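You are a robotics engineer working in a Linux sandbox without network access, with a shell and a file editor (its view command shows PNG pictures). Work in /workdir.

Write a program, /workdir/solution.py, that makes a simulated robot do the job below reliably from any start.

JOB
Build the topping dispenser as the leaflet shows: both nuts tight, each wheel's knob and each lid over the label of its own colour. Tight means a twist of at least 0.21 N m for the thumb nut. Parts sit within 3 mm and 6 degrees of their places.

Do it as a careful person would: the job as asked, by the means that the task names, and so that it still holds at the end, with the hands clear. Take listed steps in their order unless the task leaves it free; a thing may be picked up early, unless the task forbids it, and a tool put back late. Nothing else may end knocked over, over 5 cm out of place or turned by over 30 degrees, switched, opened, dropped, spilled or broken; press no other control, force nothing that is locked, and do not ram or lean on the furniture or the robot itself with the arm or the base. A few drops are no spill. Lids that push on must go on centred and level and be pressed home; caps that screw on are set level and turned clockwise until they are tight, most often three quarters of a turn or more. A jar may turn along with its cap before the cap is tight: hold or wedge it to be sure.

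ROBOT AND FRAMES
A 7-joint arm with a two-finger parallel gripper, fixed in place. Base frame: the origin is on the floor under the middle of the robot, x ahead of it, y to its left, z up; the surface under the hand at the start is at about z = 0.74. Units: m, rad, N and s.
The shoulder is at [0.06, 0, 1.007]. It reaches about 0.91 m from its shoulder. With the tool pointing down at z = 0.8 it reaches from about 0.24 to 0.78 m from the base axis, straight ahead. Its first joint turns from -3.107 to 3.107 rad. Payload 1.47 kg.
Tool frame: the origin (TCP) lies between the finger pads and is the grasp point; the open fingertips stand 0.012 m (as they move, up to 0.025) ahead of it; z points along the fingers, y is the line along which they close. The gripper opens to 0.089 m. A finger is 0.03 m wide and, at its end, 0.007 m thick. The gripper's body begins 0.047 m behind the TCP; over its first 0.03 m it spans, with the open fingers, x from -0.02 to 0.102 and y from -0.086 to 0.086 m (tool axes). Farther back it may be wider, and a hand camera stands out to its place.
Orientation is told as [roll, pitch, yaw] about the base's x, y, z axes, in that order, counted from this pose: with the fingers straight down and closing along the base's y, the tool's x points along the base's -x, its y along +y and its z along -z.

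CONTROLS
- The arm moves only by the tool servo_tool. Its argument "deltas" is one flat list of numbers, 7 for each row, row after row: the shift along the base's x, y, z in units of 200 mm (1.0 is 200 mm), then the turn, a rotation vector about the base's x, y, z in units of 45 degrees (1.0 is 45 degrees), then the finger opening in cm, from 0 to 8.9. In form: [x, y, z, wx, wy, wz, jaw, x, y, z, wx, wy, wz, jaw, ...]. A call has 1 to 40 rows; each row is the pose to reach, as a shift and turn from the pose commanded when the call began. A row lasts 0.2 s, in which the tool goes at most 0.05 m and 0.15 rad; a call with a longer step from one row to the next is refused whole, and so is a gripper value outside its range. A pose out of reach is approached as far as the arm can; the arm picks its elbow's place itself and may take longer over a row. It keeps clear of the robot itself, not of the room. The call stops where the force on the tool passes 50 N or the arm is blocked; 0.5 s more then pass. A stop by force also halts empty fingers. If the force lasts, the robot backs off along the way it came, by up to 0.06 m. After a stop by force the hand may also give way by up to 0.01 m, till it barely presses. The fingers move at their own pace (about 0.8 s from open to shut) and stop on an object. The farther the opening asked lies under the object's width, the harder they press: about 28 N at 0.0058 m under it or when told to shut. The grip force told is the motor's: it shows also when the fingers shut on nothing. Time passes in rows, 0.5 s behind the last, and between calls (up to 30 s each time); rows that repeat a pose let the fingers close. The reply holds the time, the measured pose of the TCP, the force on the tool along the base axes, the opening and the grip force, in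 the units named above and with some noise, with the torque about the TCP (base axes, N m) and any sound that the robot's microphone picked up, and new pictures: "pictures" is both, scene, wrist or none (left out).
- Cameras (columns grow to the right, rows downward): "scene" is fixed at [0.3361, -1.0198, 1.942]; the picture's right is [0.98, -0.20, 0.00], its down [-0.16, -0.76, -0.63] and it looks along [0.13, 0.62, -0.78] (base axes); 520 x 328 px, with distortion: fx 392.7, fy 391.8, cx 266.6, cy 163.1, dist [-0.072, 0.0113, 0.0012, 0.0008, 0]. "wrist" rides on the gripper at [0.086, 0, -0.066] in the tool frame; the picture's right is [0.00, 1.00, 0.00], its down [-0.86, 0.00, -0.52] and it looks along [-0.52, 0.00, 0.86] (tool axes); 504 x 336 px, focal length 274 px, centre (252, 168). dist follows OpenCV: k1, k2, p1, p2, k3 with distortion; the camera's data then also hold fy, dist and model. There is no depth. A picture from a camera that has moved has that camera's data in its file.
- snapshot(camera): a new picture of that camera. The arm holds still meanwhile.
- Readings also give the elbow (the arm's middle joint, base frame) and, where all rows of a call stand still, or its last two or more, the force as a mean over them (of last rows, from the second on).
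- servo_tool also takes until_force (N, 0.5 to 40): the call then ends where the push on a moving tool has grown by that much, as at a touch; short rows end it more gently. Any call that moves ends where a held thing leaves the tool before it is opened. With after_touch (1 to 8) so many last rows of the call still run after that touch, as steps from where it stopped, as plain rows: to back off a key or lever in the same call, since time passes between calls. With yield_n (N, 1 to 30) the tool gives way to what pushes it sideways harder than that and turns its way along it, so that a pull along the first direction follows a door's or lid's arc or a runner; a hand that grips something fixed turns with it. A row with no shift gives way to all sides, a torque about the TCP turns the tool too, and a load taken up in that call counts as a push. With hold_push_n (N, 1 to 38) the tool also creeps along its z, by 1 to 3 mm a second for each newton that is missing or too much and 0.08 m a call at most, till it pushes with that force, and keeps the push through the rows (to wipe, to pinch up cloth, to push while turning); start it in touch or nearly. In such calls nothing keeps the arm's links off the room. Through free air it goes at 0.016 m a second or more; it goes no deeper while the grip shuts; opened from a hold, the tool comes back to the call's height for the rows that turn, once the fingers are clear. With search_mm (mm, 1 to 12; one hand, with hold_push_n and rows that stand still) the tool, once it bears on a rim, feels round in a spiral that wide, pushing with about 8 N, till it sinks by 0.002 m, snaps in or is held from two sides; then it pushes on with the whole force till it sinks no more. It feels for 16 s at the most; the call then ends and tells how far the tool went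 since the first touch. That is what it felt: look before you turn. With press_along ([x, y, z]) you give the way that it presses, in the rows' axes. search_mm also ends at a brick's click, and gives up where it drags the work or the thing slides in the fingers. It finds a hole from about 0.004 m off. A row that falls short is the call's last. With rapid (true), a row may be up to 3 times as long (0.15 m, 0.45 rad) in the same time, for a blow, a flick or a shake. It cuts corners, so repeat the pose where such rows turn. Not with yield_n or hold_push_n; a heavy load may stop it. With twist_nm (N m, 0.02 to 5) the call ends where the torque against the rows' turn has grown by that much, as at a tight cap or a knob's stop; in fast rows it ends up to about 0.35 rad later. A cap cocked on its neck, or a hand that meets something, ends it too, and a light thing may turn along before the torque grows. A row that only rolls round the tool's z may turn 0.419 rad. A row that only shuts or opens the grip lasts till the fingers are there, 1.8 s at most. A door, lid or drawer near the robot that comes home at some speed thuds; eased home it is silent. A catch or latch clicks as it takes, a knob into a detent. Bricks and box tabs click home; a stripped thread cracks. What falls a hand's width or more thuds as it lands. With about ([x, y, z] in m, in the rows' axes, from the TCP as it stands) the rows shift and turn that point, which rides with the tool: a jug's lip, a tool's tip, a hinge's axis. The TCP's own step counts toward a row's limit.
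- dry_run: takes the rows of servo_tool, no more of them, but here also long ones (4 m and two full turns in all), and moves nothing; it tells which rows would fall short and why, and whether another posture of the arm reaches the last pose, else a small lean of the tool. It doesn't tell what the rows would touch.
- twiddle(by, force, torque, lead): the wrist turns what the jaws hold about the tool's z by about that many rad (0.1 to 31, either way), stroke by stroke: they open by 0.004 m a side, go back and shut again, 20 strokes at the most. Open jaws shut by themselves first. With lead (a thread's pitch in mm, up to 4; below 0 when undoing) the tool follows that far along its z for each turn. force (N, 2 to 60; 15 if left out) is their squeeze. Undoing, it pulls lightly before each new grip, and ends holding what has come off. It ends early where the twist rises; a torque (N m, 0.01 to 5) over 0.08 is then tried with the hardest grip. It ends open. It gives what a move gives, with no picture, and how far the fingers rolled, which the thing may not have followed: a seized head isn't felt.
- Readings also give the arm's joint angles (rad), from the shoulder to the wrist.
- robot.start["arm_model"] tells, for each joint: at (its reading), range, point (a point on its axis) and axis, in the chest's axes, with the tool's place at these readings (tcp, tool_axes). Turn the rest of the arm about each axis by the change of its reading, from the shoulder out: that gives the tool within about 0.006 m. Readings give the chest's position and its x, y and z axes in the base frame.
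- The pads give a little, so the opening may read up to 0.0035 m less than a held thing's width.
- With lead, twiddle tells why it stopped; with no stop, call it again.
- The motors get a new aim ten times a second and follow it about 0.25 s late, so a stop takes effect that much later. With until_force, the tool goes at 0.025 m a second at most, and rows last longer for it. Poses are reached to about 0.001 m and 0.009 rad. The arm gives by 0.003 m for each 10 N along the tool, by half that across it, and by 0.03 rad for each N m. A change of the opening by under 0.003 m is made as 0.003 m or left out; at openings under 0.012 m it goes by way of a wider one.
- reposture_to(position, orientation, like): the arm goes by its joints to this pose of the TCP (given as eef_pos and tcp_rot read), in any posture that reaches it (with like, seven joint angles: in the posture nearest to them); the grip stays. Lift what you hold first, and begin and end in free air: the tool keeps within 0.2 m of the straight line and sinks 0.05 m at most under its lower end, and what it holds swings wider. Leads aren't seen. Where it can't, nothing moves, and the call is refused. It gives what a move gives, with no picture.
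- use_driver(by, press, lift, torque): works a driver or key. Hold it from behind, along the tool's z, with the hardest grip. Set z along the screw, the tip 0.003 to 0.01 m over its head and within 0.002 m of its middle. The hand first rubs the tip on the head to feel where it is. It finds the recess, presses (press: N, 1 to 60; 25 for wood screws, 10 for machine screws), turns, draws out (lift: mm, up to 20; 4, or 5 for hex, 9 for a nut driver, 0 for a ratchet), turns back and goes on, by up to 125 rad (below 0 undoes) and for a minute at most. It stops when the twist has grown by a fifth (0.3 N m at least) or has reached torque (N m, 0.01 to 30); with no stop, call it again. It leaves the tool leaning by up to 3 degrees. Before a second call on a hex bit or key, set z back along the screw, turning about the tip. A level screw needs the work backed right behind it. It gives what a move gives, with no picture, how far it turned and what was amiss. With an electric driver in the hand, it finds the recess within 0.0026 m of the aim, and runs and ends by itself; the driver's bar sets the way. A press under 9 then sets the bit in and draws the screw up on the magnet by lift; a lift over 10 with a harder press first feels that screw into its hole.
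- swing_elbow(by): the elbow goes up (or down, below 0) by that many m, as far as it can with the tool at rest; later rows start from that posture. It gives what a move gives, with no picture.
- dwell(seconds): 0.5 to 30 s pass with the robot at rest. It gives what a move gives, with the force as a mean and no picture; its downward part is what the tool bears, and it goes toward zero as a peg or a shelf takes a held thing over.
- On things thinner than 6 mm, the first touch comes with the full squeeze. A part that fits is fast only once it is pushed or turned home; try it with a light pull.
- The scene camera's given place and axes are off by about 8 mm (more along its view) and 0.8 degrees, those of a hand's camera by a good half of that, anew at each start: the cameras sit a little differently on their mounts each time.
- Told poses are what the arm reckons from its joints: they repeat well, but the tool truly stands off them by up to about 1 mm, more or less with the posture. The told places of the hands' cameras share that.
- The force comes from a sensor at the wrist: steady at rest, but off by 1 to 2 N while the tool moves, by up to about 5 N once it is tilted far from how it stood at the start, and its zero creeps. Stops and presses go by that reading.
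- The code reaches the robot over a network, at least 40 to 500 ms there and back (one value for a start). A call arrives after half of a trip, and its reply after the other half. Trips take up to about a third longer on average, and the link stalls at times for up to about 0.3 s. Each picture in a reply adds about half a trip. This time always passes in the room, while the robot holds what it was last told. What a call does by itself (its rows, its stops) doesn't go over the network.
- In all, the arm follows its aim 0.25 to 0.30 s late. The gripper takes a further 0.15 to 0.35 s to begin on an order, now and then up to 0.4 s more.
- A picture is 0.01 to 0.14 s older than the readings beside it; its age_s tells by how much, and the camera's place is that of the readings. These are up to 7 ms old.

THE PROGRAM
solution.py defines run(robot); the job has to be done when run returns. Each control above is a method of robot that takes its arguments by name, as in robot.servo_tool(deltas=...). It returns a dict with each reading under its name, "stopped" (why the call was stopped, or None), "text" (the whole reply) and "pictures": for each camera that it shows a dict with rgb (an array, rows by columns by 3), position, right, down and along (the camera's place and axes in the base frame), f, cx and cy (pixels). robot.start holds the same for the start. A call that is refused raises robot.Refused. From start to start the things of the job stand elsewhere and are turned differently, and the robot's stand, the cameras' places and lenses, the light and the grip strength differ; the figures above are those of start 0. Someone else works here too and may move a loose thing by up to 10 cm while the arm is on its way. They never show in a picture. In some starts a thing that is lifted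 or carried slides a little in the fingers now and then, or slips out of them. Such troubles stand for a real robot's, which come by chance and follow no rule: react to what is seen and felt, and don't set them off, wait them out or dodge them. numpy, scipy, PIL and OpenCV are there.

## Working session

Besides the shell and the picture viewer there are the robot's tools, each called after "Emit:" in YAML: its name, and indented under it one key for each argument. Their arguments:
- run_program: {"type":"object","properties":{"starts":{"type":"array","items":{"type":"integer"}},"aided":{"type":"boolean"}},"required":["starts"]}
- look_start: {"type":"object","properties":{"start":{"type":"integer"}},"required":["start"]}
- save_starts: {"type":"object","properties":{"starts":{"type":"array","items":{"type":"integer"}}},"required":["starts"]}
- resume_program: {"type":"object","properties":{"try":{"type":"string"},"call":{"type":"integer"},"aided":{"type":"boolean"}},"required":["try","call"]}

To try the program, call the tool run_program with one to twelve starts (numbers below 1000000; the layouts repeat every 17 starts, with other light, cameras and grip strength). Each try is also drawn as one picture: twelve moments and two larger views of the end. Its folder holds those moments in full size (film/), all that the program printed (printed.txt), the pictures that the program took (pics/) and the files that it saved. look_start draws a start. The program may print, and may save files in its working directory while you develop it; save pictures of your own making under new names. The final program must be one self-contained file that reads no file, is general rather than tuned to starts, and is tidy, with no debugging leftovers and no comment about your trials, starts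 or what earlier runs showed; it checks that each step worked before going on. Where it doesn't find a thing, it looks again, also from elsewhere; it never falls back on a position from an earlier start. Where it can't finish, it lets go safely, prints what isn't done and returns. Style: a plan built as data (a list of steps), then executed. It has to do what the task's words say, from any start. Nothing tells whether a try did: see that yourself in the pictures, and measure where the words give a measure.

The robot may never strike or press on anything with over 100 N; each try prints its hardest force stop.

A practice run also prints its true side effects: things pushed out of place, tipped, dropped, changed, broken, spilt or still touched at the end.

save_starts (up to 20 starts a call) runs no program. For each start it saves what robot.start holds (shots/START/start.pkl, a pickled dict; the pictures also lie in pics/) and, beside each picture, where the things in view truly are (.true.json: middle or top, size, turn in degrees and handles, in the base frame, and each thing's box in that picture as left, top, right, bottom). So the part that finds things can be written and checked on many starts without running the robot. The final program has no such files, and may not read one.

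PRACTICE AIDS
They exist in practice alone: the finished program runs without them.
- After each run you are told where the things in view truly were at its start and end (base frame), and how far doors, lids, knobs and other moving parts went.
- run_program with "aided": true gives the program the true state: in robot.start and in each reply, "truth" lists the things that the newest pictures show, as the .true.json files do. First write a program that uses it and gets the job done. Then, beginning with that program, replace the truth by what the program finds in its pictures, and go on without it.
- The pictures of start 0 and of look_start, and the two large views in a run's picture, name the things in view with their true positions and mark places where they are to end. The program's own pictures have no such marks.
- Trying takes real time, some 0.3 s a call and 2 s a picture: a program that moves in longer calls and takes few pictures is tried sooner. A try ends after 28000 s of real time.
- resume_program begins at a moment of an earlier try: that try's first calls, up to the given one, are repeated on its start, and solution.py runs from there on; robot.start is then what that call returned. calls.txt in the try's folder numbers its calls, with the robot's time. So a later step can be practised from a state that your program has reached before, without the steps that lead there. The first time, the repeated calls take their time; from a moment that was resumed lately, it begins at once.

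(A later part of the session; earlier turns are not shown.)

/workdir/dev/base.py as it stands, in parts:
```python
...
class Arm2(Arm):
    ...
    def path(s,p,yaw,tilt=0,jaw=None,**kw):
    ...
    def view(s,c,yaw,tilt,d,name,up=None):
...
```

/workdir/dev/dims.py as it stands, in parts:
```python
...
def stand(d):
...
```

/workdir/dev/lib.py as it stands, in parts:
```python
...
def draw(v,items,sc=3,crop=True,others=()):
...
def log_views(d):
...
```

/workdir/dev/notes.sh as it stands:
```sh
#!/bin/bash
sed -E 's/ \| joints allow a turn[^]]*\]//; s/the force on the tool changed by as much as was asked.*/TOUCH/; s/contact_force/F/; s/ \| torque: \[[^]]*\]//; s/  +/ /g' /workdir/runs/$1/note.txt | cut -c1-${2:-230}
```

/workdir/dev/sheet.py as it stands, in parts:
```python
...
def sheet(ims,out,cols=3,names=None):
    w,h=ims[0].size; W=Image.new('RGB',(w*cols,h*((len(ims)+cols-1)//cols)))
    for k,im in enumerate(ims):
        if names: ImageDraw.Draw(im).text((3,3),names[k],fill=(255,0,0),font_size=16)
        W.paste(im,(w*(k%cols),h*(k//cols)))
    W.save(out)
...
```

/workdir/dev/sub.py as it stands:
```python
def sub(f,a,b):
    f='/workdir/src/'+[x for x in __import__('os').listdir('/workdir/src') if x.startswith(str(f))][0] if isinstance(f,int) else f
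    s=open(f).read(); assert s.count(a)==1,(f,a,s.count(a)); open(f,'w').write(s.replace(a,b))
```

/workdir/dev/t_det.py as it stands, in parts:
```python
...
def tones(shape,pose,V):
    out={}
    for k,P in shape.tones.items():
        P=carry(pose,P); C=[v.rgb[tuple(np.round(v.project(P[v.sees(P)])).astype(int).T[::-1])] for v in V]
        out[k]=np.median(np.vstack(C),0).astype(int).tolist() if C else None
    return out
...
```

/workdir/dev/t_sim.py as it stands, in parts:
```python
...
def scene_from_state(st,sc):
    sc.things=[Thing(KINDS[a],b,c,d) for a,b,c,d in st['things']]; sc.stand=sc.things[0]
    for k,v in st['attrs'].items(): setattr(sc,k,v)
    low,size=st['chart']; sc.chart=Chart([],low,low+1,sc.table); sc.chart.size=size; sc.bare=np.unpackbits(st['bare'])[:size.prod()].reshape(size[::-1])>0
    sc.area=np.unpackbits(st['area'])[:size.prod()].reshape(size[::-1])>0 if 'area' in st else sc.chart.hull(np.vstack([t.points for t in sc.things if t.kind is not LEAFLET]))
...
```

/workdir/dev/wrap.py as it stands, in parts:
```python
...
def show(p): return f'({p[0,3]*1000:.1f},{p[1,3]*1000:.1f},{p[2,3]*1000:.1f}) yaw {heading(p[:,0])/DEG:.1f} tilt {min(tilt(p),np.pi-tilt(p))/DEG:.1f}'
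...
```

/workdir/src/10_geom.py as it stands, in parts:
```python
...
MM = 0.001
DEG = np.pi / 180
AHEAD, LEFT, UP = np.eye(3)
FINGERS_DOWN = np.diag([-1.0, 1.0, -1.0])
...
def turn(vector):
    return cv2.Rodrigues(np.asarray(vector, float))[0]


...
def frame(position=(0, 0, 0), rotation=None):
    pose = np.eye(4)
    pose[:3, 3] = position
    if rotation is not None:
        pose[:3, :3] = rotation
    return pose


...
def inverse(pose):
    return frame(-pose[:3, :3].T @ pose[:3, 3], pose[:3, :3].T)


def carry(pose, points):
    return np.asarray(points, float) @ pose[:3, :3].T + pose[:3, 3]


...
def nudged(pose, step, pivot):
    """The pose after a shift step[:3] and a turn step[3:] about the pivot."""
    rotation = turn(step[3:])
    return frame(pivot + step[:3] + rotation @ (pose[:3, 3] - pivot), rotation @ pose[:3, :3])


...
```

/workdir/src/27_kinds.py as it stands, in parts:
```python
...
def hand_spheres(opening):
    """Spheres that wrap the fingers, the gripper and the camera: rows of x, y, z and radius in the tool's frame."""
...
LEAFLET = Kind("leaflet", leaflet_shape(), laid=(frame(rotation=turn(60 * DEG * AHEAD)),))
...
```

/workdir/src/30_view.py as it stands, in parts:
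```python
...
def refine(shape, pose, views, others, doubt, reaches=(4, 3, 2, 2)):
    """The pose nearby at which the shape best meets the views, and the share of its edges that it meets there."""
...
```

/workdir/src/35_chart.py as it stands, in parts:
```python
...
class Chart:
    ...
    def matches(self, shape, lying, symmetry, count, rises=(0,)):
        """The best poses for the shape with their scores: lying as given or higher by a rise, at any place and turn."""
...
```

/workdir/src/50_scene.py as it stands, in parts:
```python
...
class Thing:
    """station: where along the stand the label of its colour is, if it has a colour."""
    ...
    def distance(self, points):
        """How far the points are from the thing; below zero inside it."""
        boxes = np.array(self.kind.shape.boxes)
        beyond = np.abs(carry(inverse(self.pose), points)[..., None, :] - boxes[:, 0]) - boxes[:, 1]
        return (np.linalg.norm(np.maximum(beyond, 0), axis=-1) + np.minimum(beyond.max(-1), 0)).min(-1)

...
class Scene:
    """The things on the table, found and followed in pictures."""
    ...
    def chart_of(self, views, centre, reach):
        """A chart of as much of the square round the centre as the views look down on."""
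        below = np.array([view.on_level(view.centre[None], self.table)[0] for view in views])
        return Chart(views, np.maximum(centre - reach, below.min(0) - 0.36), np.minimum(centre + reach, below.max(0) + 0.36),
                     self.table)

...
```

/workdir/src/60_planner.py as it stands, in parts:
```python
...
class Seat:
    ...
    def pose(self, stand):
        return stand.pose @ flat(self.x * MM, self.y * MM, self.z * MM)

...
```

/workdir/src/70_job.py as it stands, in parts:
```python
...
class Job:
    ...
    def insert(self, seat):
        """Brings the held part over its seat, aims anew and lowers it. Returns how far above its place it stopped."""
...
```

```bash
cd /workdir && dev/notes.sh 012_start1 200 | awk '/MOUNT grate/{p=1} /MOUNT chute/{p=0} p' | grep -v "fit .*in stand" | head -90
```

```text
[65] MOUNT grate 0 t 146.1
[65] PUSH grate (752.3,-397.7,739.4) yaw 76.2 tilt 0.0 to (681.5,-327.2,739.4) yaw 76.2 tilt 0.0
[70] feel short 2.7 [ 0.4 2.7 -1.7] [-0.1 0. -0. ] F: [0.0, 0.8, 3.4] | opening: 0.0701
[70] TROUBLE the grate could not be reached: the hand met something
[70] RECOVER None (792.0,-437.5,802.2) yaw 45.2 tilt 50.1 0.0701
[71] straighten [-0.452, 0.998, -0.159, 1.194, -0.726, 0.148, -0.592]
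[73] SEARCH [ 0.752 -0.398 0.748]
[91] review gone [] new [] missing ['grate']
[91] weigh grate 1 
[91] weigh grate 50 0.81 [ 750. -397. 749.] t1 | 0.81 [ 750. -397. 749.] t1
[99] weigh grate 58 0.83 [ 750. -397. 749.] t1 | 0.83 [ 750. -397. 749.] t1
[99] FOUND grate None 0.00 [ 750. -397. 748.] t0
[99] MOUNT grate 0 t 234.5
[99] PUSH grate (750.0,-397.0,739.4) yaw -103.7 tilt 0.0 to (679.2,-326.4,739.4) yaw -103.7 tilt 0.0
[104] feel short 2.3 [ 1.5 1.8 -1.8] [-0.2 0.3 0.1] F: [0.2, 1.0, 3.2] | opening: 0.0694
[105] feel short 0.2 [-1.1 -1. 1.1] [ 0.1 -0.1 -0.1] F: [-0.4, 0.2, 3.3] | opening: 0.0701
[107] SEARCH [ 0.679 -0.327 0.748]
[125] review gone [] new [] missing ['grate']
[125] weigh grate 1 
[125] weigh grate 50 0.85 [ 675. -324. 749.] t1 | 0.85 [ 675. -324. 749.] t1
[133] weigh grate 58 0.84 [ 675. -324. 749.] t1 | 0.84 [ 675. -324. 749.] t1
[133] FOUND grate None 0.00 [ 675. -324. 748.] t0
[133] pick grate (674.5,-323.8,739.4) yaw -104.7 tilt 0.0 cost 0.0 w 0.051000000000000004 polar [-0.485 0.695 0.772 -1.8 -0. -0. ]
[138] feel short -0.3 [-0.3 0.3 0.3] [0.2 0. 0. ] F: [-0.5, 0.2, 0.0] | opening: 0.0602
[140] picked 0.0509 [-0.579, 0.99, 0.182, 0.988, -0.166, 1.176, -1.73]
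[141] TROUBLE the part slipped out of the fingers
[141] RECOVER grate (701.3,-236.1,817.2) yaw 12.1 tilt 0.2 0.0406
[141] TROUBLE the grate fell
[142] straighten [-0.353, 0.86, 0.0, 1.002, -0.002, 1.278, -0.564]
[144] SEARCH [ 0.701 -0.236 0.794]
[162] review gone [('thumb nut', '(632.8,-290.0,739.4) yaw 0.0 tilt 0.0')] new [] missing ['grate', 'thumb nut']
[162] weigh grate 1 
[162] weigh grate 50 0.78 [ 673. -278. 757.] t20 | 0.78 [ 673. -278. 757.] t20
[170] weigh grate 58 0.79 [ 674. -278. 756.] t20 | 0.79 [ 674. -278. 756.] t20
[170] FOUND grate None 0.00 [ 674. -278. 756.] t20
[170] weigh thumb nut 50 0.87 [ 585. -428. 748.] t4 | 0.86 [ 585. -428. 749.] t3
[178] weigh thumb nut 46 0.80 [ 585. -428. 749.] t3 | 0.80 [ 585. -428. 748.] t3
[178] FOUND thumb nut None 0.00 [ 585. -428. 747.] t0
[178] MOUNT grate 0 t 482.8
[178] PARK grate (672.0,-275.7,747.9) yaw -144.7 tilt 19.7 to (642.6,-223.0,739.4) yaw -100.0 tilt 0.0
[178] pick grate (672.0,-275.7,747.9) yaw -144.7 tilt 19.7 cost 0.0 w 0.051000000000000004 polar [-0.437 0.678 0.776 2.176 0.587 0.029]
[183] feel short 0.5 [ 0.2 0.3 -0.5] [ 0.2 -0.1 -0.1] F: [-0.7, -0.2, 2.4] | opening: 0.0602
[185] picked 0.0509 [-0.56, 1.059, -0.171, 0.92, 0.724, 1.405, 1.745]
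[187] grip grate [-0.6 0.1 0.7] [-0. -0.2 -0.2] 0.74
[188] feel short 3.1 [-0.3 0.3 -3.1] [ 0.1 0.3 -0.2] F: [-0.1, 0.6, 0.7] | opening: 0.0509 | stopped in row 10: TOUCH
[190] lowered (642.2,-224.3,739.4) yaw -99.9 tilt 0.0
[190] pick grate (642.2,-224.3,739.4) yaw -99.9 tilt 0.0 cost 0.0 w 0.051000000000000004 polar [-0.368 0.624 0.772 1.375 0. 0. ]
[195] feel short 0.0 [-0.2 -0.2 -0. ] [-0.1 -0.2 0.1] F: [-0.3, 0.4, 0.3] | opening: 0.0602
[197] picked 0.0509 [-0.171, 0.7, -0.257, 1.508, 0.201, 0.96, 1.257]
[199] grip grate [ 0.3 -0.2 -0.3] [ 0. 0.9 -0. ] 0.62
[199] disp [ 0. 0.2 -0. ] [ 0. -0. 0.] 0.88
[201] feel short -0.4 [-0.3 -0.2 0.4] [ 0. 0.2 -0.2] F: [-0.4, 0.3, -0.9] | opening: 0.0509
[201] INSERTED grate -0.4
[206] disp [ 0. 0. -0.] [-0. -0. -0.] 0.87
[206] CONFIRMED grate [-0.6 -0. 1. ] [ 0.4 -0.2 0.2]
[206] MOUNT bridge plate 0 t 540.7
[206] pick bridge plate (384.2,-46.5,751.2) yaw 94.6 tilt 0.1 cost 0.0 w 0.058 polar [-0.143 0.327 0.771 1.347 0. -0.001]
[209] feel short -0.1 [-0.1 -0. 0.1] [-0.3 0.1 -0.1] F: [-0.4, 0.3, 0.4] | opening: 0.0672
[211] picked 0.0579 [0.049, -0.195, -0.201, 2.738, -0.072, 0.599, 1.396]
[213] grip bridge plate [ 0.3 -0. -0.4] [0.1 0.2 0. ] 0.76
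[213] disp [-0.2 -0. -0. ] [-0. -0. -0.] 0.45
[215] feel short 3.8 [ 0.1 -0.4 -3.8] [0. 0. 0.] F: [-0.3, 0.7, -2.4] | opening: 0.0579 | stopped in row 8: TOUCH
[215] INSERTED bridge plate -0.2
[220] disp [ 0. -0.2 -0. ] [ 0. -0. -0.] 0.82
[220] CONFIRMED bridge plate [-0.5 1. -0.7] [ -0.3 0.2 -180. ]
[220] MOUNT thumb nut -148 t 566.5
[220] pick thumb nut (584.9,-427.8,739.4) yaw 94.8 tilt 0.0 cost 0.0 w 0.03 polar [-0.684 0.677 0.767 0.018 0. -0. ]
[222] TROUBLE the thumb nut is not where it was
[222] RECOVER None (585.3,-427.7,836.9) yaw -40.4 tilt 0.2 0.0384
[223] straighten [-0.541, 0.834, -0.265, 1.014, 0.206, 1.318, -0.07]
[225] SEARCH [ 0.585 -0.428 0.747]
[243] review gone [] new [] missing ['thumb nut']
[243] weigh thumb nut 1 0.00 [498. 125. 862.] t0
[243] weigh thumb nut 50 0.86 [ 585. -428. 749.] t1 | 0.86 [ 627. -292. 748.] t3
[251] weigh thumb nut 49 0.79 [ 585. -428. 749.] t3 | 0.72 [ 585. -429. 748.] t10
[251] FOUND thumb nut None 0.00 [ 585. -428. 747.] t0
[251] MOUNT thumb nut -148 t 644.0
[251] pick thumb nut (585.5,-428.0,739.4) yaw 0.0 tilt 0.0 cost 0.0 w 0.03 polar [-0.684 0.678 0.767 0.102 -0. 0. ]
[254] feel short -0.5 [-0.6 -0.5 0.5] [-0. 0.1 0.2] F: [-0.3, 0.3, 0.2] | opening: 0.039
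[256] picked 0.0301 [-0.588, 0.901, -0.154, 1.157, 0.134, 1.093, 0.04]
[258] grip thumb nut [ 0.7 -0.2 0.3] [-0. -0.9 0. ] 0.65
[258] disp [0.2 0.4 0. ] [ 0. -0. -0.] 0.79
[260] feel short 4.4 [ 0.2 -0.5 -4.4] [ 0.1 -0.3 -0.2] F: [-0.5, 0.8, 1.0] | opening: 0.0301 | stopped in row 5: TOUCH
[260] INSERTED thumb nut 0.4
[263] !! twiddle 740.7 [0.4989, 0.1255, 0.8784] F: [-0.4, 0.4, 0.2] | mean force: [-0.43, 0.34, 0.22] | opening: 0.0448 | fingers rolled: 18.151 | strokes: 7
[265] !! twiddle 804.6 [0.4983, 0.1254, 0.8751] F: [-0.6, 0.6, 0.2] | mean force: [-0.55, 0.55, 0.1] | opening: 0.0445 | fingers rolled: 15.708 | strokes: 6
[267] !! twiddle 841.7 [0.4985, 0.1259, 0.8748] F: [-0.7, 0.5, 0.1] | mean force: [-0.64, 0.56, 0.15] | opening: 0.0448 | fingers rolled: 4.049 | strokes: 4 | stopped: the twist at the wrist rose to t
[271] disp [0.3 0. 0. ] [ 0. -0. -0.] 0.75
[271] CONFIRMED thumb nut [-0.9 0. -0.1] [ 0.5 0.3 135.2]
[271] MOUNT thumb nut 148 t 847.1
```

```bash
cd /workdir && dev/notes.sh 012_start15 200 | awk '/MOUNT grate/{p=1} p' | grep -v "fit .*in stand\|straighten\|  picked" | head -70
```

```text
[76] MOUNT grate 0 t 175.4
[76] pick grate (473.8,-321.6,741.4) yaw 87.7 tilt 0.0 cost 0.0 w 0.051000000000000004 polar [-0.661 0.524 0.774 0.95 -0. -0. ]
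[81] feel short -0.7 [-0.2 -0.1 0.7] [0.1 0. 0. ] F: [0.7, -0.3, 0.1] | opening: 0.0605
[83] picked 0.0508 [-0.635, 0.37, -0.023, 2.016, 0.002, 0.752, 0.951]
[84] !! servo_tool 194.2 [0.4846, 0.022, 0.8857] F: [0.9, 0.2, 0.5] | opening: 0.0411 | heard: thud | stopped in row 17: the held thing left the tool; the commanded pose is now the measured one
[84] TROUBLE the part slipped out of the fingers
[84] RECOVER grate (484.6,22.0,885.7) yaw -100.2 tilt 0.1 0.0411
[84] TROUBLE the grate fell
[87] SEARCH [0.485 0.022 0.862]
[105] review gone [] new [] missing ['grate']
[105] weigh grate 1 
[105] weigh grate 50 0.80 [401. 56. 759.] t20 | 0.80 [401. 56. 759.] t20
[113] weigh grate 58 0.81 [401. 56. 758.] t20 | 0.81 [401. 56. 758.] t20
[113] FOUND grate None 0.00 [401. 56. 758.] t20
[113] MOUNT grate 0 t 269.3
[113] PARK chute (360.7,304.6,741.4) yaw 48.7 tilt 0.0 to (489.5,-376.5,741.4) yaw 60.0 tilt 0.0
[113] pick chute (360.7,304.6,741.4) yaw 48.7 tilt 0.0 cost 0.0 w 0.052000000000000005 polar [0.792 0.428 0.8 1.513 0. 0. ]
[118] feel short 0.6 [-0.1 -0.6 -0.6] [-0.1 0.2 0.4] F: [1.0, -0.1, -0.1] | opening: 0.0607
[120] picked 0.0519 [0.435, 0.056, 0.361, 2.361, -0.035, 0.73, 1.543]
[122] grip chute [-0.4 -0. 0.9] [ 0.3 -0.2 -0.1] 0.77
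[123] feel short 1.4 [ 0.4 0.1 -1.4] [ 0.3 -0.1 -0.1] F: [0.5, 0.1, 2.6] | opening: 0.0519
[125] lowered (489.9,-376.5,741.4) yaw 60.1 tilt 0.0
[125] PARK paddle wheel (302.1,-199.8,741.4) yaw -24.5 tilt 0.0 to (629.5,-116.5,741.4) yaw 60.0 tilt 0.0
[125] pick paddle wheel (302.1,-199.8,741.4) yaw -24.5 tilt 0.0 cost 0.0 w 0.026000000000000002 polar [-0.806 0.326 0.775 1.191 0. -0. ]
[128] feel short -0.0 [0.1 0.4 0. ] [-0. -0.2 -0.2] F: [0.9, 0.0, 0.1] | opening: 0.0348
[130] picked 0.0268 [-0.202, -0.246, -0.637, 2.733, -0.248, 0.623, 1.374]
[132] grip paddle wheel [-0.7 0.1 0.4] [ 0.1 -1.1 -0. ] 0.55
[133] feel short 6.3 [ 0.3 0.3 -6.3] [ 0.2 0.1 -0. ] F: [0.4, -0.1, -0.2] | opening: 0.0268 | stopped in row 10: TOUCH
[135] lowered (629.6,-116.8,741.4) yaw 60.0 tilt 0.0
[135] PARK chute (582.3,225.1,741.4) yaw 3.4 tilt 0.0 to (609.5,103.5,741.4) yaw -100.0 tilt 0.0
[135] pick chute (582.3,225.1,741.4) yaw 3.4 tilt 0.0 cost 0.0 w 0.052000000000000005 polar [ 0.407 0.569 0.8 -1.223 -0. -0. ]
[138] feel short 0.2 [-0.2 -0.3 -0.2] [-0.2 -0. 0.2] F: [1.1, 0.0, 0.1] | opening: 0.0605
[140] picked 0.0519 [0.253, 0.466, 0.178, 1.789, -0.103, 0.894, -1.152]
[142] grip chute [ 0.2 -0.1 0.7] [ 0.1 -0.3 -0.1] 0.73
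[143] feel short 1.4 [ 0.7 -0.2 -1.4] [-0. -0.3 -0.1] F: [0.4, 0.1, 2.0] | opening: 0.0519
[145] lowered (609.9,103.7,741.4) yaw -99.9 tilt 0.0
[145] PARK lid (476.4,335.2,741.4) yaw 19.8 tilt 0.0 to (429.5,383.5,741.4) yaw -20.0 tilt 0.0
[145] pick lid (476.4,335.2,741.4) yaw 19.8 tilt 0.0 cost 0.0 w 0.02 polar [ 0.678 0.534 0.779 -0.453 -0. -0. ]
[148] feel short 0.1 [ 0.3 -0.5 -0.1] [ 0. 0.2 -0.1] F: [0.8, -0.2, 0.5] | opening: 0.0288
[150] picked 0.02 [0.585, 0.391, 0.099, 1.965, -0.052, 0.784, -0.384]
[152] grip lid [ 1.5 -0.2 0.8] [-0.1 -1.1 0.2] 0.51
[153] feel short 1.1 [ 0. -0.2 -1.1] [ 0. -0.2 0.1] F: [0.3, 0.3, 1.8] | opening: 0.02
[155] lowered (429.3,383.7,741.4) yaw -20.1 tilt 0.0
[155] PARK chute (609.9,103.7,741.4) yaw -99.9 tilt 0.0 to (529.5,263.5,741.4) yaw -40.0 tilt 0.0
[155] pick chute (609.9,103.7,741.4) yaw -99.9 tilt 0.0 cost 0.0 w 0.052000000000000005 polar [0.186 0.559 0.8 0.359 0. 0. ]
[158] feel short 0.0 [-0.1 0.2 -0. ] [ 0.2 -0.1 -0.1] F: [0.7, -0.1, 0.1] | opening: 0.0607
[160] picked 0.0519 [0.4, 0.447, -0.237, 1.824, 0.126, 0.887, 0.281]
[162] grip chute [-0.2 -0. 0.5] [ 0. -0.3 -0.2] 0.74
[163] feel short 1.3 [ 0.1 -0. -1.3] [0. 0.3 0.1] F: [0.6, -0.3, 0.9] | opening: 0.0519 | stopped in row 10: TOUCH
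[165] lowered (529.7,263.9,741.4) yaw -40.1 tilt 0.0
[165] PARK chute (529.7,263.9,741.4) yaw -40.1 tilt 0.0 to (529.5,263.5,741.4) yaw -140.0 tilt 0.0
[165] pick chute (529.7,263.9,741.4) yaw -40.1 tilt 0.0 cost 0.0 w 0.058 polar [ 0.512 0.539 0.797 -1.93 0. 0. ]
[168] feel short -0.1 [0.5 0.1 0.1] [-0.2 -0.2 0. ] F: [0.6, -0.1, 0.1] | opening: 0.0669
[170] picked 0.0581 [0.265, 0.384, 0.269, 1.934, -0.136, 0.836, -1.834]
[172] grip chute [-0.4 -0. 0.3] [ 0.1 -0.2 -0.1] 0.7
[173] feel short 1.2 [ 0.4 0.1 -1.2] [-0. -0. -0.3] F: [0.9, 0.1, 0.4] | opening: 0.0581 | stopped in row 10: TOUCH
[175] lowered (529.9,263.7,741.4) yaw -139.7 tilt 0.0
[175] PARK chute (529.9,263.7,741.4) yaw -139.7 tilt 0.0 to (529.5,263.5,741.4) yaw -140.0 tilt 0.0
[175] pick chute (529.9,263.7,741.4) yaw -139.7 tilt 0.0 cost 0.0 w 0.058 polar [ 0.511 0.539 0.797 -0.192 0. 0. ]
[178] feel short 0.1 [ 0.5 0.1 -0.1] [-0.1 0.3 0.1] F: [1.1, 0.1, 0.3] | opening: 0.0675
[180] picked 0.0581 [0.518, 0.38, -0.009, 1.922, 0.003, 0.843, -0.192]
[182] grip chute [ 0.1 -0.2 -0.1] [-0.3 -0.4 -0. ] 0.74
[183] feel short 1.4 [ 0.3 -0.4 -1.4] [-0. -0.3 0.3] F: [0.7, -0.4, 1.4] | opening: 0.0581
[185] lowered (529.3,263.9,741.4) yaw -140.3 tilt 0.0
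[185] TROUBLE there is no way to take the grate
[185] RECOVER None (529.7,263.4,865.5) yaw 39.7 tilt 0.3 0.0675
[188] SEARCH [0.53 0.264 0.771]
[206] review gone [] new [] missing []
[206] MOUNT grate 0 t 511.6
[206] PARK chute (529.3,263.9,741.4) yaw -140.3 tilt 0.0 to (529.5,303.5,741.4) yaw 180.0 tilt 0.0
```

```bash
cd /workdir && for d in runs/01[02]_*; do echo $d $(grep " grip " $d/note.txt | tr -d '[]' | awk '{n=NF; if ($(n-6)^2+$(n-4)^2>6 || $(n-2)^2>6) print "|",$0}'); done; cat dev/pics.py; python dev/pics.py 012_start15 v/a.png 107 109 111 113
```

```text
runs/010_start15
runs/010_start2 | 235 grip paddle wheel 2.1 -0.2 0.6 -0.1 -4.3 0.1 0.54
runs/010_start3 | 178 grip paddle wheel 0.9 -0.1 0.7 -0.1 -3.9 0.1 0.66 | 319 grip lid -3.2 -0.2 3.1 -0. -0.3 0.1 0.84
runs/012_start1 | 329 grip chute 0.5 -0.1 2.9 -0. 0. -0. 0.75 | 395 grip paddle wheel -1.5 0. -0.4 -0. 3.5 0. 0.62 | 465 grip hopper -1.7 0. 3.1 0.1 2.6 -0. 0.57
runs/012_start10
runs/012_start15 | 234 grip chute 0.2 0. 2.7 0.1 0. -0.2 0.73 | 355 grip chute 0.1 -0.1 4.2 -0.2 -0.4 -0.2 0.74 | 365 grip chute -0.3 -0. 2.6 0.1 0.2 -0.2 0.71
runs/012_start4
import sys; sys.path.insert(0,'/workdir/dev')
from lib import *
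d=sys.argv[1]; ns=[int(a) for a in sys.argv[3:]]
L,eye,V=log_views(d)
ims=[]
for v in V:
    if v.n in ns:
        im=cv2.resize(v.rgb,None,fx=1.4,fy=1.4,interpolation=cv2.INTER_CUBIC); cv2.putText(im,str(v.n),(5,25),0,.8,(255,255,0),2); ims.append(im)
while len(ims)%2: ims.append(ims[0]*0)
Image.fromarray(np.vstack([np.hstack(ims[i:i+2]) for i in range(0,len(ims),2)])).save(sys.argv[2])
```

View /workdir/v/a.png

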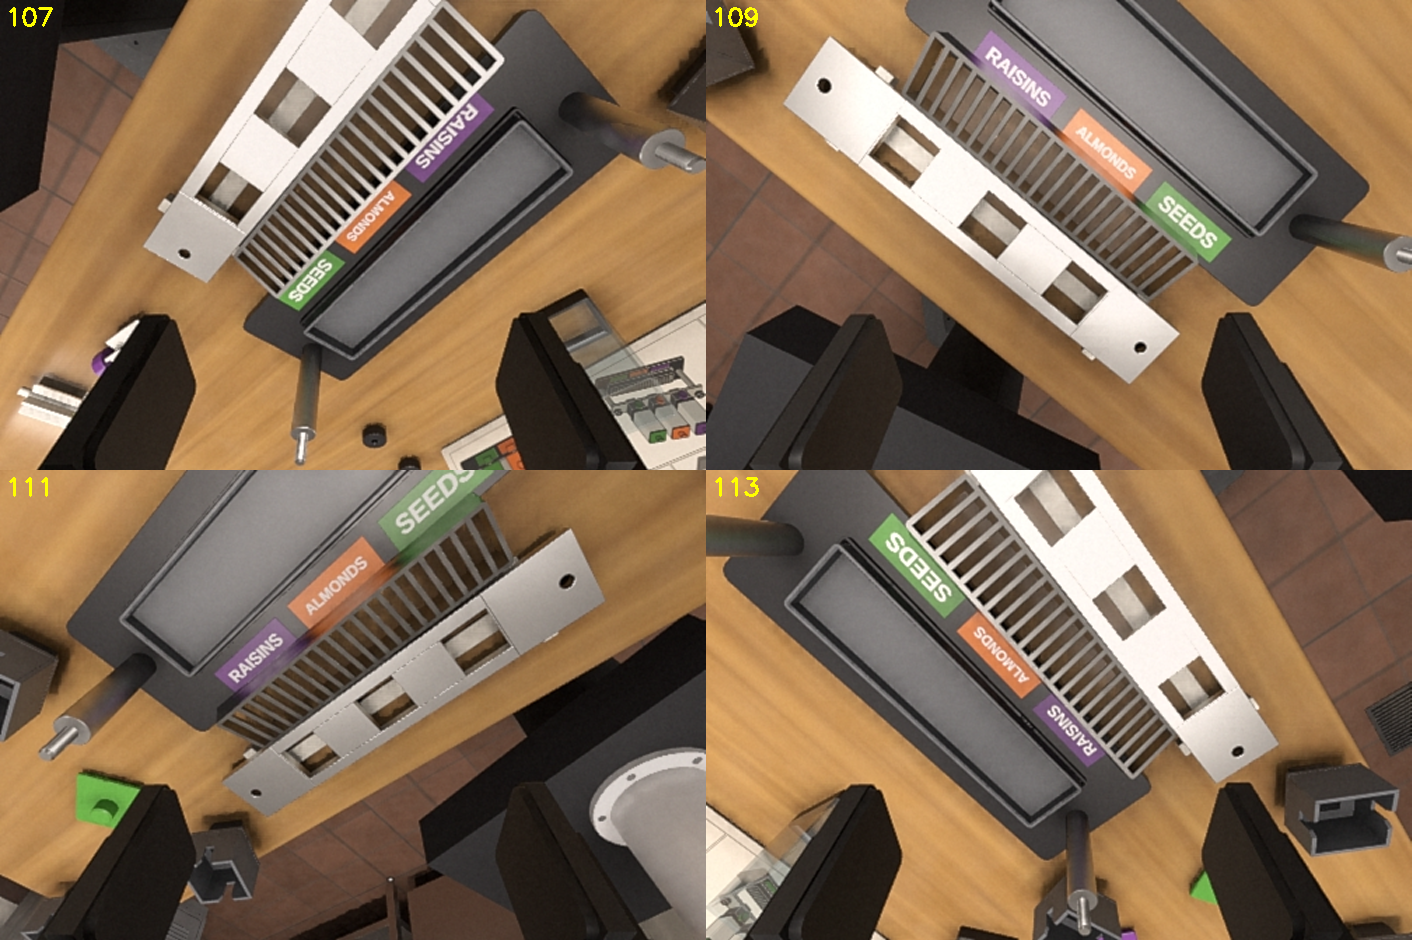

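```bash
cd /workdir && dev/notes.sh 012_start10 170 | awk '/MOUNT chute -80/{p=1} /MOUNT paddle/{p=0} p' | grep  "TROUBLE\|FOUND\| pick \|PARK\|review\|MOUNT"; dev/notes.sh 012_start15 170 | tail -32 | grep -v "straighten\|picked"|cut -c1-190 | head -30; grep -h CONFIRMED runs/012_start{1,4,10}/note.txt | tr -d '[]' | awk '{n=NF; k=$3; c[k]++; for(i=0;i<5;i++){v=$(n-5+i); if(v<0)v=-v; if(v>m[k,i])m[k,i]=v}} END{for(k in c) print k,c[k],m[k,0],m[k,1],m[k,2],m[k,3],m[k,4]}'
```

```text
[203] MOUNT chute -80 t 874.8
[203] pick chute (583.9,4.6,739.9) yaw 63.3 tilt 0.0 cost 0.0 w 0.052000000000000005 polar [ 0.009 0.524 0.798 0.475 0. -0. ]
[207] TROUBLE the chute was not between the fingers
[228] review gone [] new [] missing ['chute']
[236] FOUND chute None 0.00 [508. 61. 770.] t0
[236] MOUNT chute -80 t 967.2
[236] pick chute (507.5,61.9,739.9) yaw 172.2 tilt 0.0 cost 0.0 w 0.052000000000000005 polar [ 0.137 0.452 0.798 -1.297 -0. -0. ]
[251] MOUNT chute 0 t 1011.7
[251] pick chute (507.6,61.2,739.9) yaw -8.0 tilt 0.0 cost 0.0 w 0.052000000000000005 polar [ 0.136 0.452 0.798 -1.296 -0. -0. ]
[253] TROUBLE the chute is not where it was
[274] review gone [] new [] missing ['chute']
[282] FOUND chute None 0.00 [634. -4. 770.] t0
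[282] MOUNT chute 0 t 1096.7
[282] pick chute (634.2,-4.4,739.9) yaw 63.8 tilt 0.0 cost 0.0 w 0.058 polar [-0.008 0.574 0.795 -1.121 0. 0. ]
[299] MOUNT chute 80 t 1146.4
[299] PARK hopper (810.3,66.9,739.9) yaw 91.9 tilt 0.0 to (421.0,-492.5,739.9) yaw 40.0 tilt 0.0
[299] pick hopper (810.3,66.9,739.9) yaw 91.9 tilt 0.0 cost 0.2 w 0.059000000000000004 polar [ 0.089 0.751 0.84 0.056 -0.015 -0.261]
[309] PARK chute (881.5,-20.9,739.9) yaw -0.4 tilt 0.0 to (741.0,67.5,739.9) yaw -0.0 tilt 0.0
[309] pick chute (881.5,-20.9,739.9) yaw -0.4 tilt 0.0 cost 0.0 w 0.058 polar [-0.026 0.818 0.8 -0.018 0.009 -0.489]
[319] pick chute (741.5,67.0,739.9) yaw -0.0 tilt 0.0 cost 0.0 w 0.058 polar [0.098 0.685 0.795 0.098 0. 0. ]
[396] grip chute [-0.3 -0. 0.3] [-0.1 0. -0.2] 0.77
[397] feel short 1.5 [-0.1 -0.2 -1.5] [-0.2 0. 0.1] F: [1.5, 0.0, 0.4] | opening: 0.0519 | stopped in row 10: TOUCH
[399] lowered (509.5,323.5,741.4) yaw 139.9 tilt 0.0
[399] PARK chute (509.5,323.5,741.4) yaw 139.9 tilt 0.0 to (549.5,363.5,741.4) yaw 60.0 tilt 0.0
[399] pick chute (509.5,323.5,741.4) yaw 139.9 tilt 0.0 cost 0.0 w 0.058 polar [ 0.624 0.554 0.797 -1.818 0. 0. ]
[401] fit chute [ 0.1 0.5 -0. ] [-0. 0. -0.1] 0.88 | in stand (-301.2,-20.2,0.0) yaw -120.1 tilt 0.0
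[402] feel short -0.4 [ 0.1 -0. 0.4] [-0. 0.1 0. ] F: [1.0, 0.5, 0.4] | opening: 0.0669
[406] grip chute [-0.2 -0.1 0.1] [ 0. -0.3 -0.2] 0.7
[407] feel short 1.4 [ 0.7 0.1 -1.4] [-0.1 0.2 -0.3] F: [1.3, 0.6, 2.5] | opening: 0.0581
[409] lowered (550.1,364.2,741.4) yaw 60.3 tilt 0.0
[409] PARK paddle wheel (629.6,-116.8,741.4) yaw 60.0 tilt 0.0 to (649.5,-116.5,741.4) yaw 140.0 tilt 0.0
[409] pick paddle wheel (629.6,-116.8,741.4) yaw 60.0 tilt 0.0 cost 0.0 w 0.026000000000000002 polar [-0.222 0.619 0.775 0.301 0. 0. ]
[411] fit paddle wheel [ 0.3 -0.9 0. ] [ 0. -0. -0.3] 0.65 | in stand (110.9,176.6,0.0) yaw 159.8 tilt 0.0
[412] feel short 5.5 [ 0.6 0.5 -5.5] [0.3 0.6 0. ] F: [0.9, -0.3, -0.2] | opening: 0.0343 | stopped in row 15: TOUCH
[412] TROUBLE the paddle wheel could not be reached: the hand met something
[412] RECOVER None (664.5,-137.3,780.7) yaw -30.3 tilt 0.7 0.0343
[415] SEARCH [ 0.631 -0.117 0.758]
[433] review gone [] new [] missing ['paddle wheel']
[433] weigh paddle wheel 50 0.75 [ 630. -117. 760.] t5 | 0.75 [ 630. -117. 760.] t5
[441] weigh paddle wheel 57 0.72 [ 630. -117. 759.] t4 | 0.72 [ 630. -117. 759.] t4
[441] FOUND paddle wheel -80 0.00 [ 630. -117. 758.] t0
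[441] MOUNT grate 0 t 1085.7
[441] PARK paddle wheel (630.2,-116.9,741.4) yaw 59.7 tilt 0.0 to (589.5,-116.5,741.4) yaw 180.0 tilt 0.0
[441] pick paddle wheel (630.2,-116.9,741.4) yaw 59.7 tilt 0.0 cost 0.0 w 0.026000000000000002 polar [-0.223 0.619 0.775 0.307 0. -0. ]
[443] fit paddle wheel [0. 0. 0.] [0. 0. 0.1] 0.63 | in stand (110.9,176.3,0.0) yaw 159.9 tilt 0.0
[444] feel short 1.6 [ 0.4 -0.2 -1.6] [0.2 0.9 0.2] F: [-0.5, 0.7, 2.4] | opening: 0.0352
[447] TROUBLE the part slipped out of the fingers
[447] TROUBLE the paddle wheel fell
hopper 9 1.4 1.9 1.5 0.9 1.1
chute 9 0.5 0.7 1.1 0.4 0.3
lid 9 2.1 2.3 1.4 1.3 1.4
thumb 6 0.9 0.5 0.9 0.8 1.1
crumb 3 0.9 0.1 0.9 0.4 1.3
bridge 3 0.5 1. 0.7 0.4 0.2
paddle 9 1.2 0.4 0.9 0.8 3.6
grate 3 0.6 0.3 1.8 0.4 1.1
```

```bash
cd /workdir && sed -i 's/fx=1.4,fy=1.4/fx=1,fy=1/' dev/pics.py && python dev/pics.py 012_start15 v/a.png 132 411 437 439
```

```text
(no output)
```

View /workdir/v/a.png

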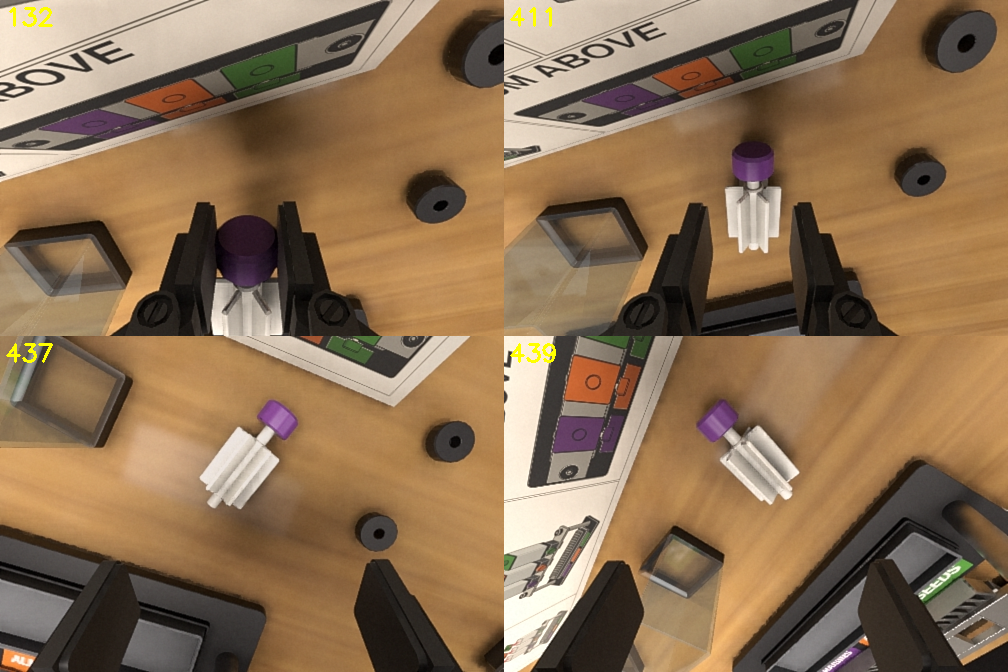

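```bash
cd /workdir && cat > /tmp/t.py <<'E'
import sys; sys.path.insert(0,'/workdir/dev')
from t_sim import *
L,eye,V=log_views('012_start15'); st=[l for l in L if l['name']=='state'][0]; sc=Scene(); scene_from_state(st,sc); eye.error=st['error']
lf=[t for t in sc.things if t.kind is LEAFLET][0]; print(show(lf.pose))
for l in L:
    if l['n'] in (133,412,444) and 'reply' in l:
        r=l['reply']; T=frame(r['eef_pos'],Rotation.from_euler('xyz',r['tcp_rot']).as_matrix()@FINGERS_DOWN); S=hand_spheres(r['opening']); d=lf.distance(carry(T,S[:,:3]))-S[:,3]; print(l['n'],d.min(),S[d.argmin()],r['torque'],r['contact_force'])
W=[v for v in V if v.n in (132,411,437,439)]
p,s=refine(LEAFLET.shape,lf.pose,W+[v for v in V if 415<v.n<442],(),np.r_[.01,.01,.002,.05,.05,.03],(12,8,4,2,2)); print(show(p),s,inverse(lf.pose)@p)
sheet([draw(v,[(LEAFLET.shape,lf.pose)],1,False) for v in W[1:3]],'v/a.png',2)
E
python /tmp/t.py; grep -h "stock" runs/012*/note.txt
```

```text
[49] stock missing [] 
[41] stock missing [] leaflet
[58] stock missing [] 
[49] stock missing [] leafletTraceback (most recent call last):
  File "/tmp/t.py", line 4, in <module>
    lf=[t for t in sc.things if t.kind is LEAFLET][0]; print(show(lf.pose))
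       ~~~~~~~~~~~~~~~~~~~~~~~~~~~~~~~~~~~~~~~~~~~^^^
IndexError: list index out of range
```

```bash
cd /workdir && cat > /tmp/t.py <<'E'
import sys; sys.path.insert(0,'/workdir/dev')
from t_sim import *
ims=[]
for d in ('012_start15','012_start1'):
    L,eye,V=log_views(d); st=[l for l in L if l['name']=='state'][0]; sc=Scene(); scene_from_state(st,sc); eye.error=st['error']
    W=[v for v in V if v.n<=st['n']][-12:]; print(sc.wood,sc.grey)
    ch=sc.chart_of(W,sc.stand.middle,.8)
    def paper(thing):
        points = carry(thing.pose, LEAFLET.shape.tones["paper"])
        colours = np.vstack([view.colours(points) for view in ch.views])
        return (colours[:, 2] > min(1.7 * sc.wood[2], 220)).sum() / (len(colours) + 30),len(colours)
    G=[(paper(t),round(float(s),2),show(t.pose)) for s,pose in ch.matches(LEAFLET.shape, LEAFLET.laid[0], 2, 150) for yaw in (0,np.pi) for t in [Thing(LEAFLET, nudged(pose, np.r_[0, 0, 0, 0, 0, yaw], pose[:3, 3]))]]
    print(*sorted(G)[::-1][:3],sep='\n')
    ims+=[Image.fromarray(v.rgb).resize((252,168)) for v in W]
sheet(ims,'v/a.png',6)
E
python /tmp/t.py; cat dev/sheet.py
```

```text
[185. 138.  84.] [88.5 84.5 81.5]
((np.float64(0.23728813559322035), 88), 0.29, '(877.0,-346.5,741.4) yaw -102.5 tilt 60.0')
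((np.float64(0.2096069868995633), 199), 0.28, '(392.0,-369.0,741.4) yaw 78.9 tilt 60.0')
((np.float64(0.2037037037037037), 132), 0.29, '(877.0,-346.5,741.4) yaw 77.5 tilt 60.0')
[173.  141.   98.5] [82.  84.  89.5]
((np.float64(0.3436426116838488), 261), 0.29, '(427.6,-205.5,739.4) yaw 95.5 tilt 60.0')
((np.float64(0.3231292517006803), 264), 0.3, '(430.1,-233.0,739.4) yaw 95.5 tilt 60.0')
((np.float64(0.29491525423728815), 265), 0.31, '(432.6,-260.5,739.4) yaw 95.5 tilt 60.0')
import sys,pickle,glob,re,numpy as np,cv2
from PIL import Image,ImageDraw
def load(f): return pickle.load(open(f,'rb'))['pictures']['wrist']
def sheet(ims,out,cols=3,names=None):
    w,h=ims[0].size; W=Image.new('RGB',(w*cols,h*((len(ims)+cols-1)//cols)))
    for k,im in enumerate(ims):
        if names: ImageDraw.Draw(im).text((3,3),names[k],fill=(255,0,0),font_size=16)
        W.paste(im,(w*(k%cols),h*(k//cols)))
    W.save(out)
if __name__=='__main__':
    out,cols,sc,crop=sys.argv[1],int(sys.argv[2]),float(sys.argv[3]),int(sys.argv[4]); fs=sys.argv[5:]
    ims=[]
    for f in fs:
        im=Image.fromarray(load(f)['rgb']) if f.endswith('pkl') else Image.open(f)
        if crop: im=im.crop((252-crop,max(0,140-crop),252+crop,max(0,140-crop)+2*crop))
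        ims.append(im.resize((int(im.width*sc),int(im.height*sc)),Image.BICUBIC))
    sheet(ims,out,cols,[f.split('/')[-1][:-4] for f in fs])
```

View /workdir/v/a.png

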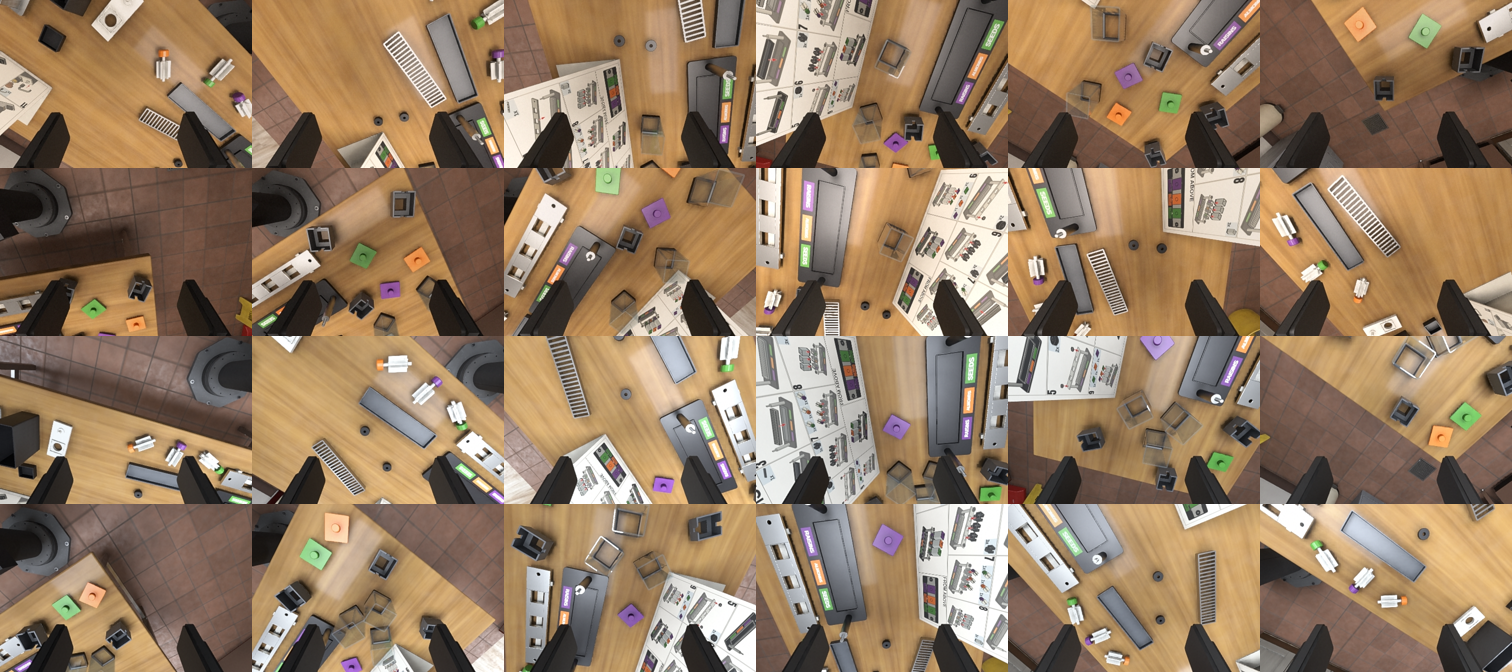

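```bash
cd /workdir && cat > /tmp/t.py <<'E'
import sys; sys.path.insert(0,'/workdir/dev')
from t_sim import *
for d in ('012_start15','012_start1','012_start4','012_start10','010_start2','010_start3'):
    L,eye,V=log_views(d); st=[l for l in L if l['name']=='state'][0]; sc=Scene(); scene_from_state(st,sc); eye.error=st['error']
    W=[v for v in V if v.n<=st['n']][-12:]
    ch=sc.chart_of(W,sc.stand.middle,.8)
    def paper(thing):
        points = carry(thing.pose, LEAFLET.shape.tones["paper"])
        colours = np.vstack([view.colours(points) for view in ch.views])
        return round(float((colours[:, 2] > min(1.7 * sc.wood[2], 220)).sum() / (len(colours) + 30)),2)
    M=sorted(ch.matches(LEAFLET.shape, LEAFLET.laid[0], 2, 1500),key=lambda m:-m[0])
    G=[(paper(t),i,round(float(s),2),t) for i,(s,pose) in enumerate(M) for yaw in (0,np.pi) for t in [Thing(LEAFLET, nudged(pose, np.r_[0, 0, 0, 0, 0, yaw], pose[:3, 3]))] if t.pose[0,2]<0 and (inverse(sc.stand.pose)@t.pose)[1,3]>.1]
    g=max(G,key=lambda g:g[0]); t=g[3]
    p,s=refine(LEAFLET.shape,t.pose,W,(),np.r_[.02,.02,.005,.05,.05,.03],(12,8,4,2,2))
    print(d,g[:3],show(inverse(sc.stand.pose)@t.pose),'|',show(inverse(sc.stand.pose)@p),round(s,2))
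E
python /tmp/t.py
```

```text
012_start15 (0.65, 167, 0.26) (-12.9,257.7,0.0) yaw -2.4 tilt 60.0 | (-7.5,254.9,7.3) yaw -3.1 tilt 59.0 0.92
012_start1 (0.63, 204, 0.27) (-4.5,232.0,0.0) yaw 1.1 tilt 60.0 | (-10.7,228.5,6.0) yaw 0.5 tilt 59.3 0.88
012_start4 (0.71, 126, 0.31) (-55.0,212.7,0.0) yaw -5.7 tilt 60.0 | (-59.1,211.9,4.1) yaw -6.3 tilt 59.5 0.85
012_start10 (0.68, 38, 0.32) (29.8,244.6,0.0) yaw 2.4 tilt 60.0 | (33.7,243.2,4.2) yaw 2.7 tilt 59.8 0.89
010_start2 (0.7, 127, 0.29) (-15.5,243.9,0.0) yaw -2.7 tilt 60.0 | (-11.7,239.6,6.3) yaw -3.4 tilt 59.0 0.93
010_start3 (0.59, 1368, 0.12) (40.1,289.0,0.0) yaw -0.7 tilt 60.0 | (44.3,279.9,14.7) yaw -0.3 tilt 56.8 0.44
```

```bash
cd /workdir && python - <<'E'
import sys; sys.path.insert(0,'dev')
from sub import sub
sub(27,"laid=(frame(rotation=turn(60 * DEG * AHEAD)),))","laid=(frame(5 * MM * UP, turn(60 * DEG * AHEAD)),))")
E
python /tmp/t.py; python dev/pics.py 010_start3 v/a.png $(seq 22 32); python -c "
from PIL import Image
i=Image.open('/workdir/v/a.png'); i.resize((i.width*2//3,i.height*2//3)).save('/workdir/v/a.png')"
```

```text
012_start15 (0.65, 1433, 0.11) (-35.3,312.2,5.0) yaw -3.8 tilt 60.0 | (-31.8,313.0,1.0) yaw -3.3 tilt 61.1 0.32
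012_start1 (0.63, 190, 0.27) (-4.7,229.5,5.0) yaw -0.3 tilt 60.0 | (-10.7,228.5,6.0) yaw 0.4 tilt 59.6 0.88
012_start4 (0.69, 86, 0.3) (-67.5,212.2,5.0) yaw -7.1 tilt 60.0 | (-59.1,211.8,4.2) yaw -6.3 tilt 59.8 0.85
012_start10 (0.68, 41, 0.31) (31.5,242.8,5.0) yaw 2.4 tilt 60.0 | (33.7,243.2,4.3) yaw 2.7 tilt 60.0 0.89
010_start2 (0.7, 131, 0.3) (-21.5,240.1,5.0) yaw -4.1 tilt 60.0 | (-11.7,239.7,6.1) yaw -3.4 tilt 59.5 0.93
010_start3 (0.57, 1066, 0.13) (50.4,284.6,5.0) yaw -0.7 tilt 60.0 | (44.8,280.3,13.0) yaw -0.2 tilt 58.4 0.43
```

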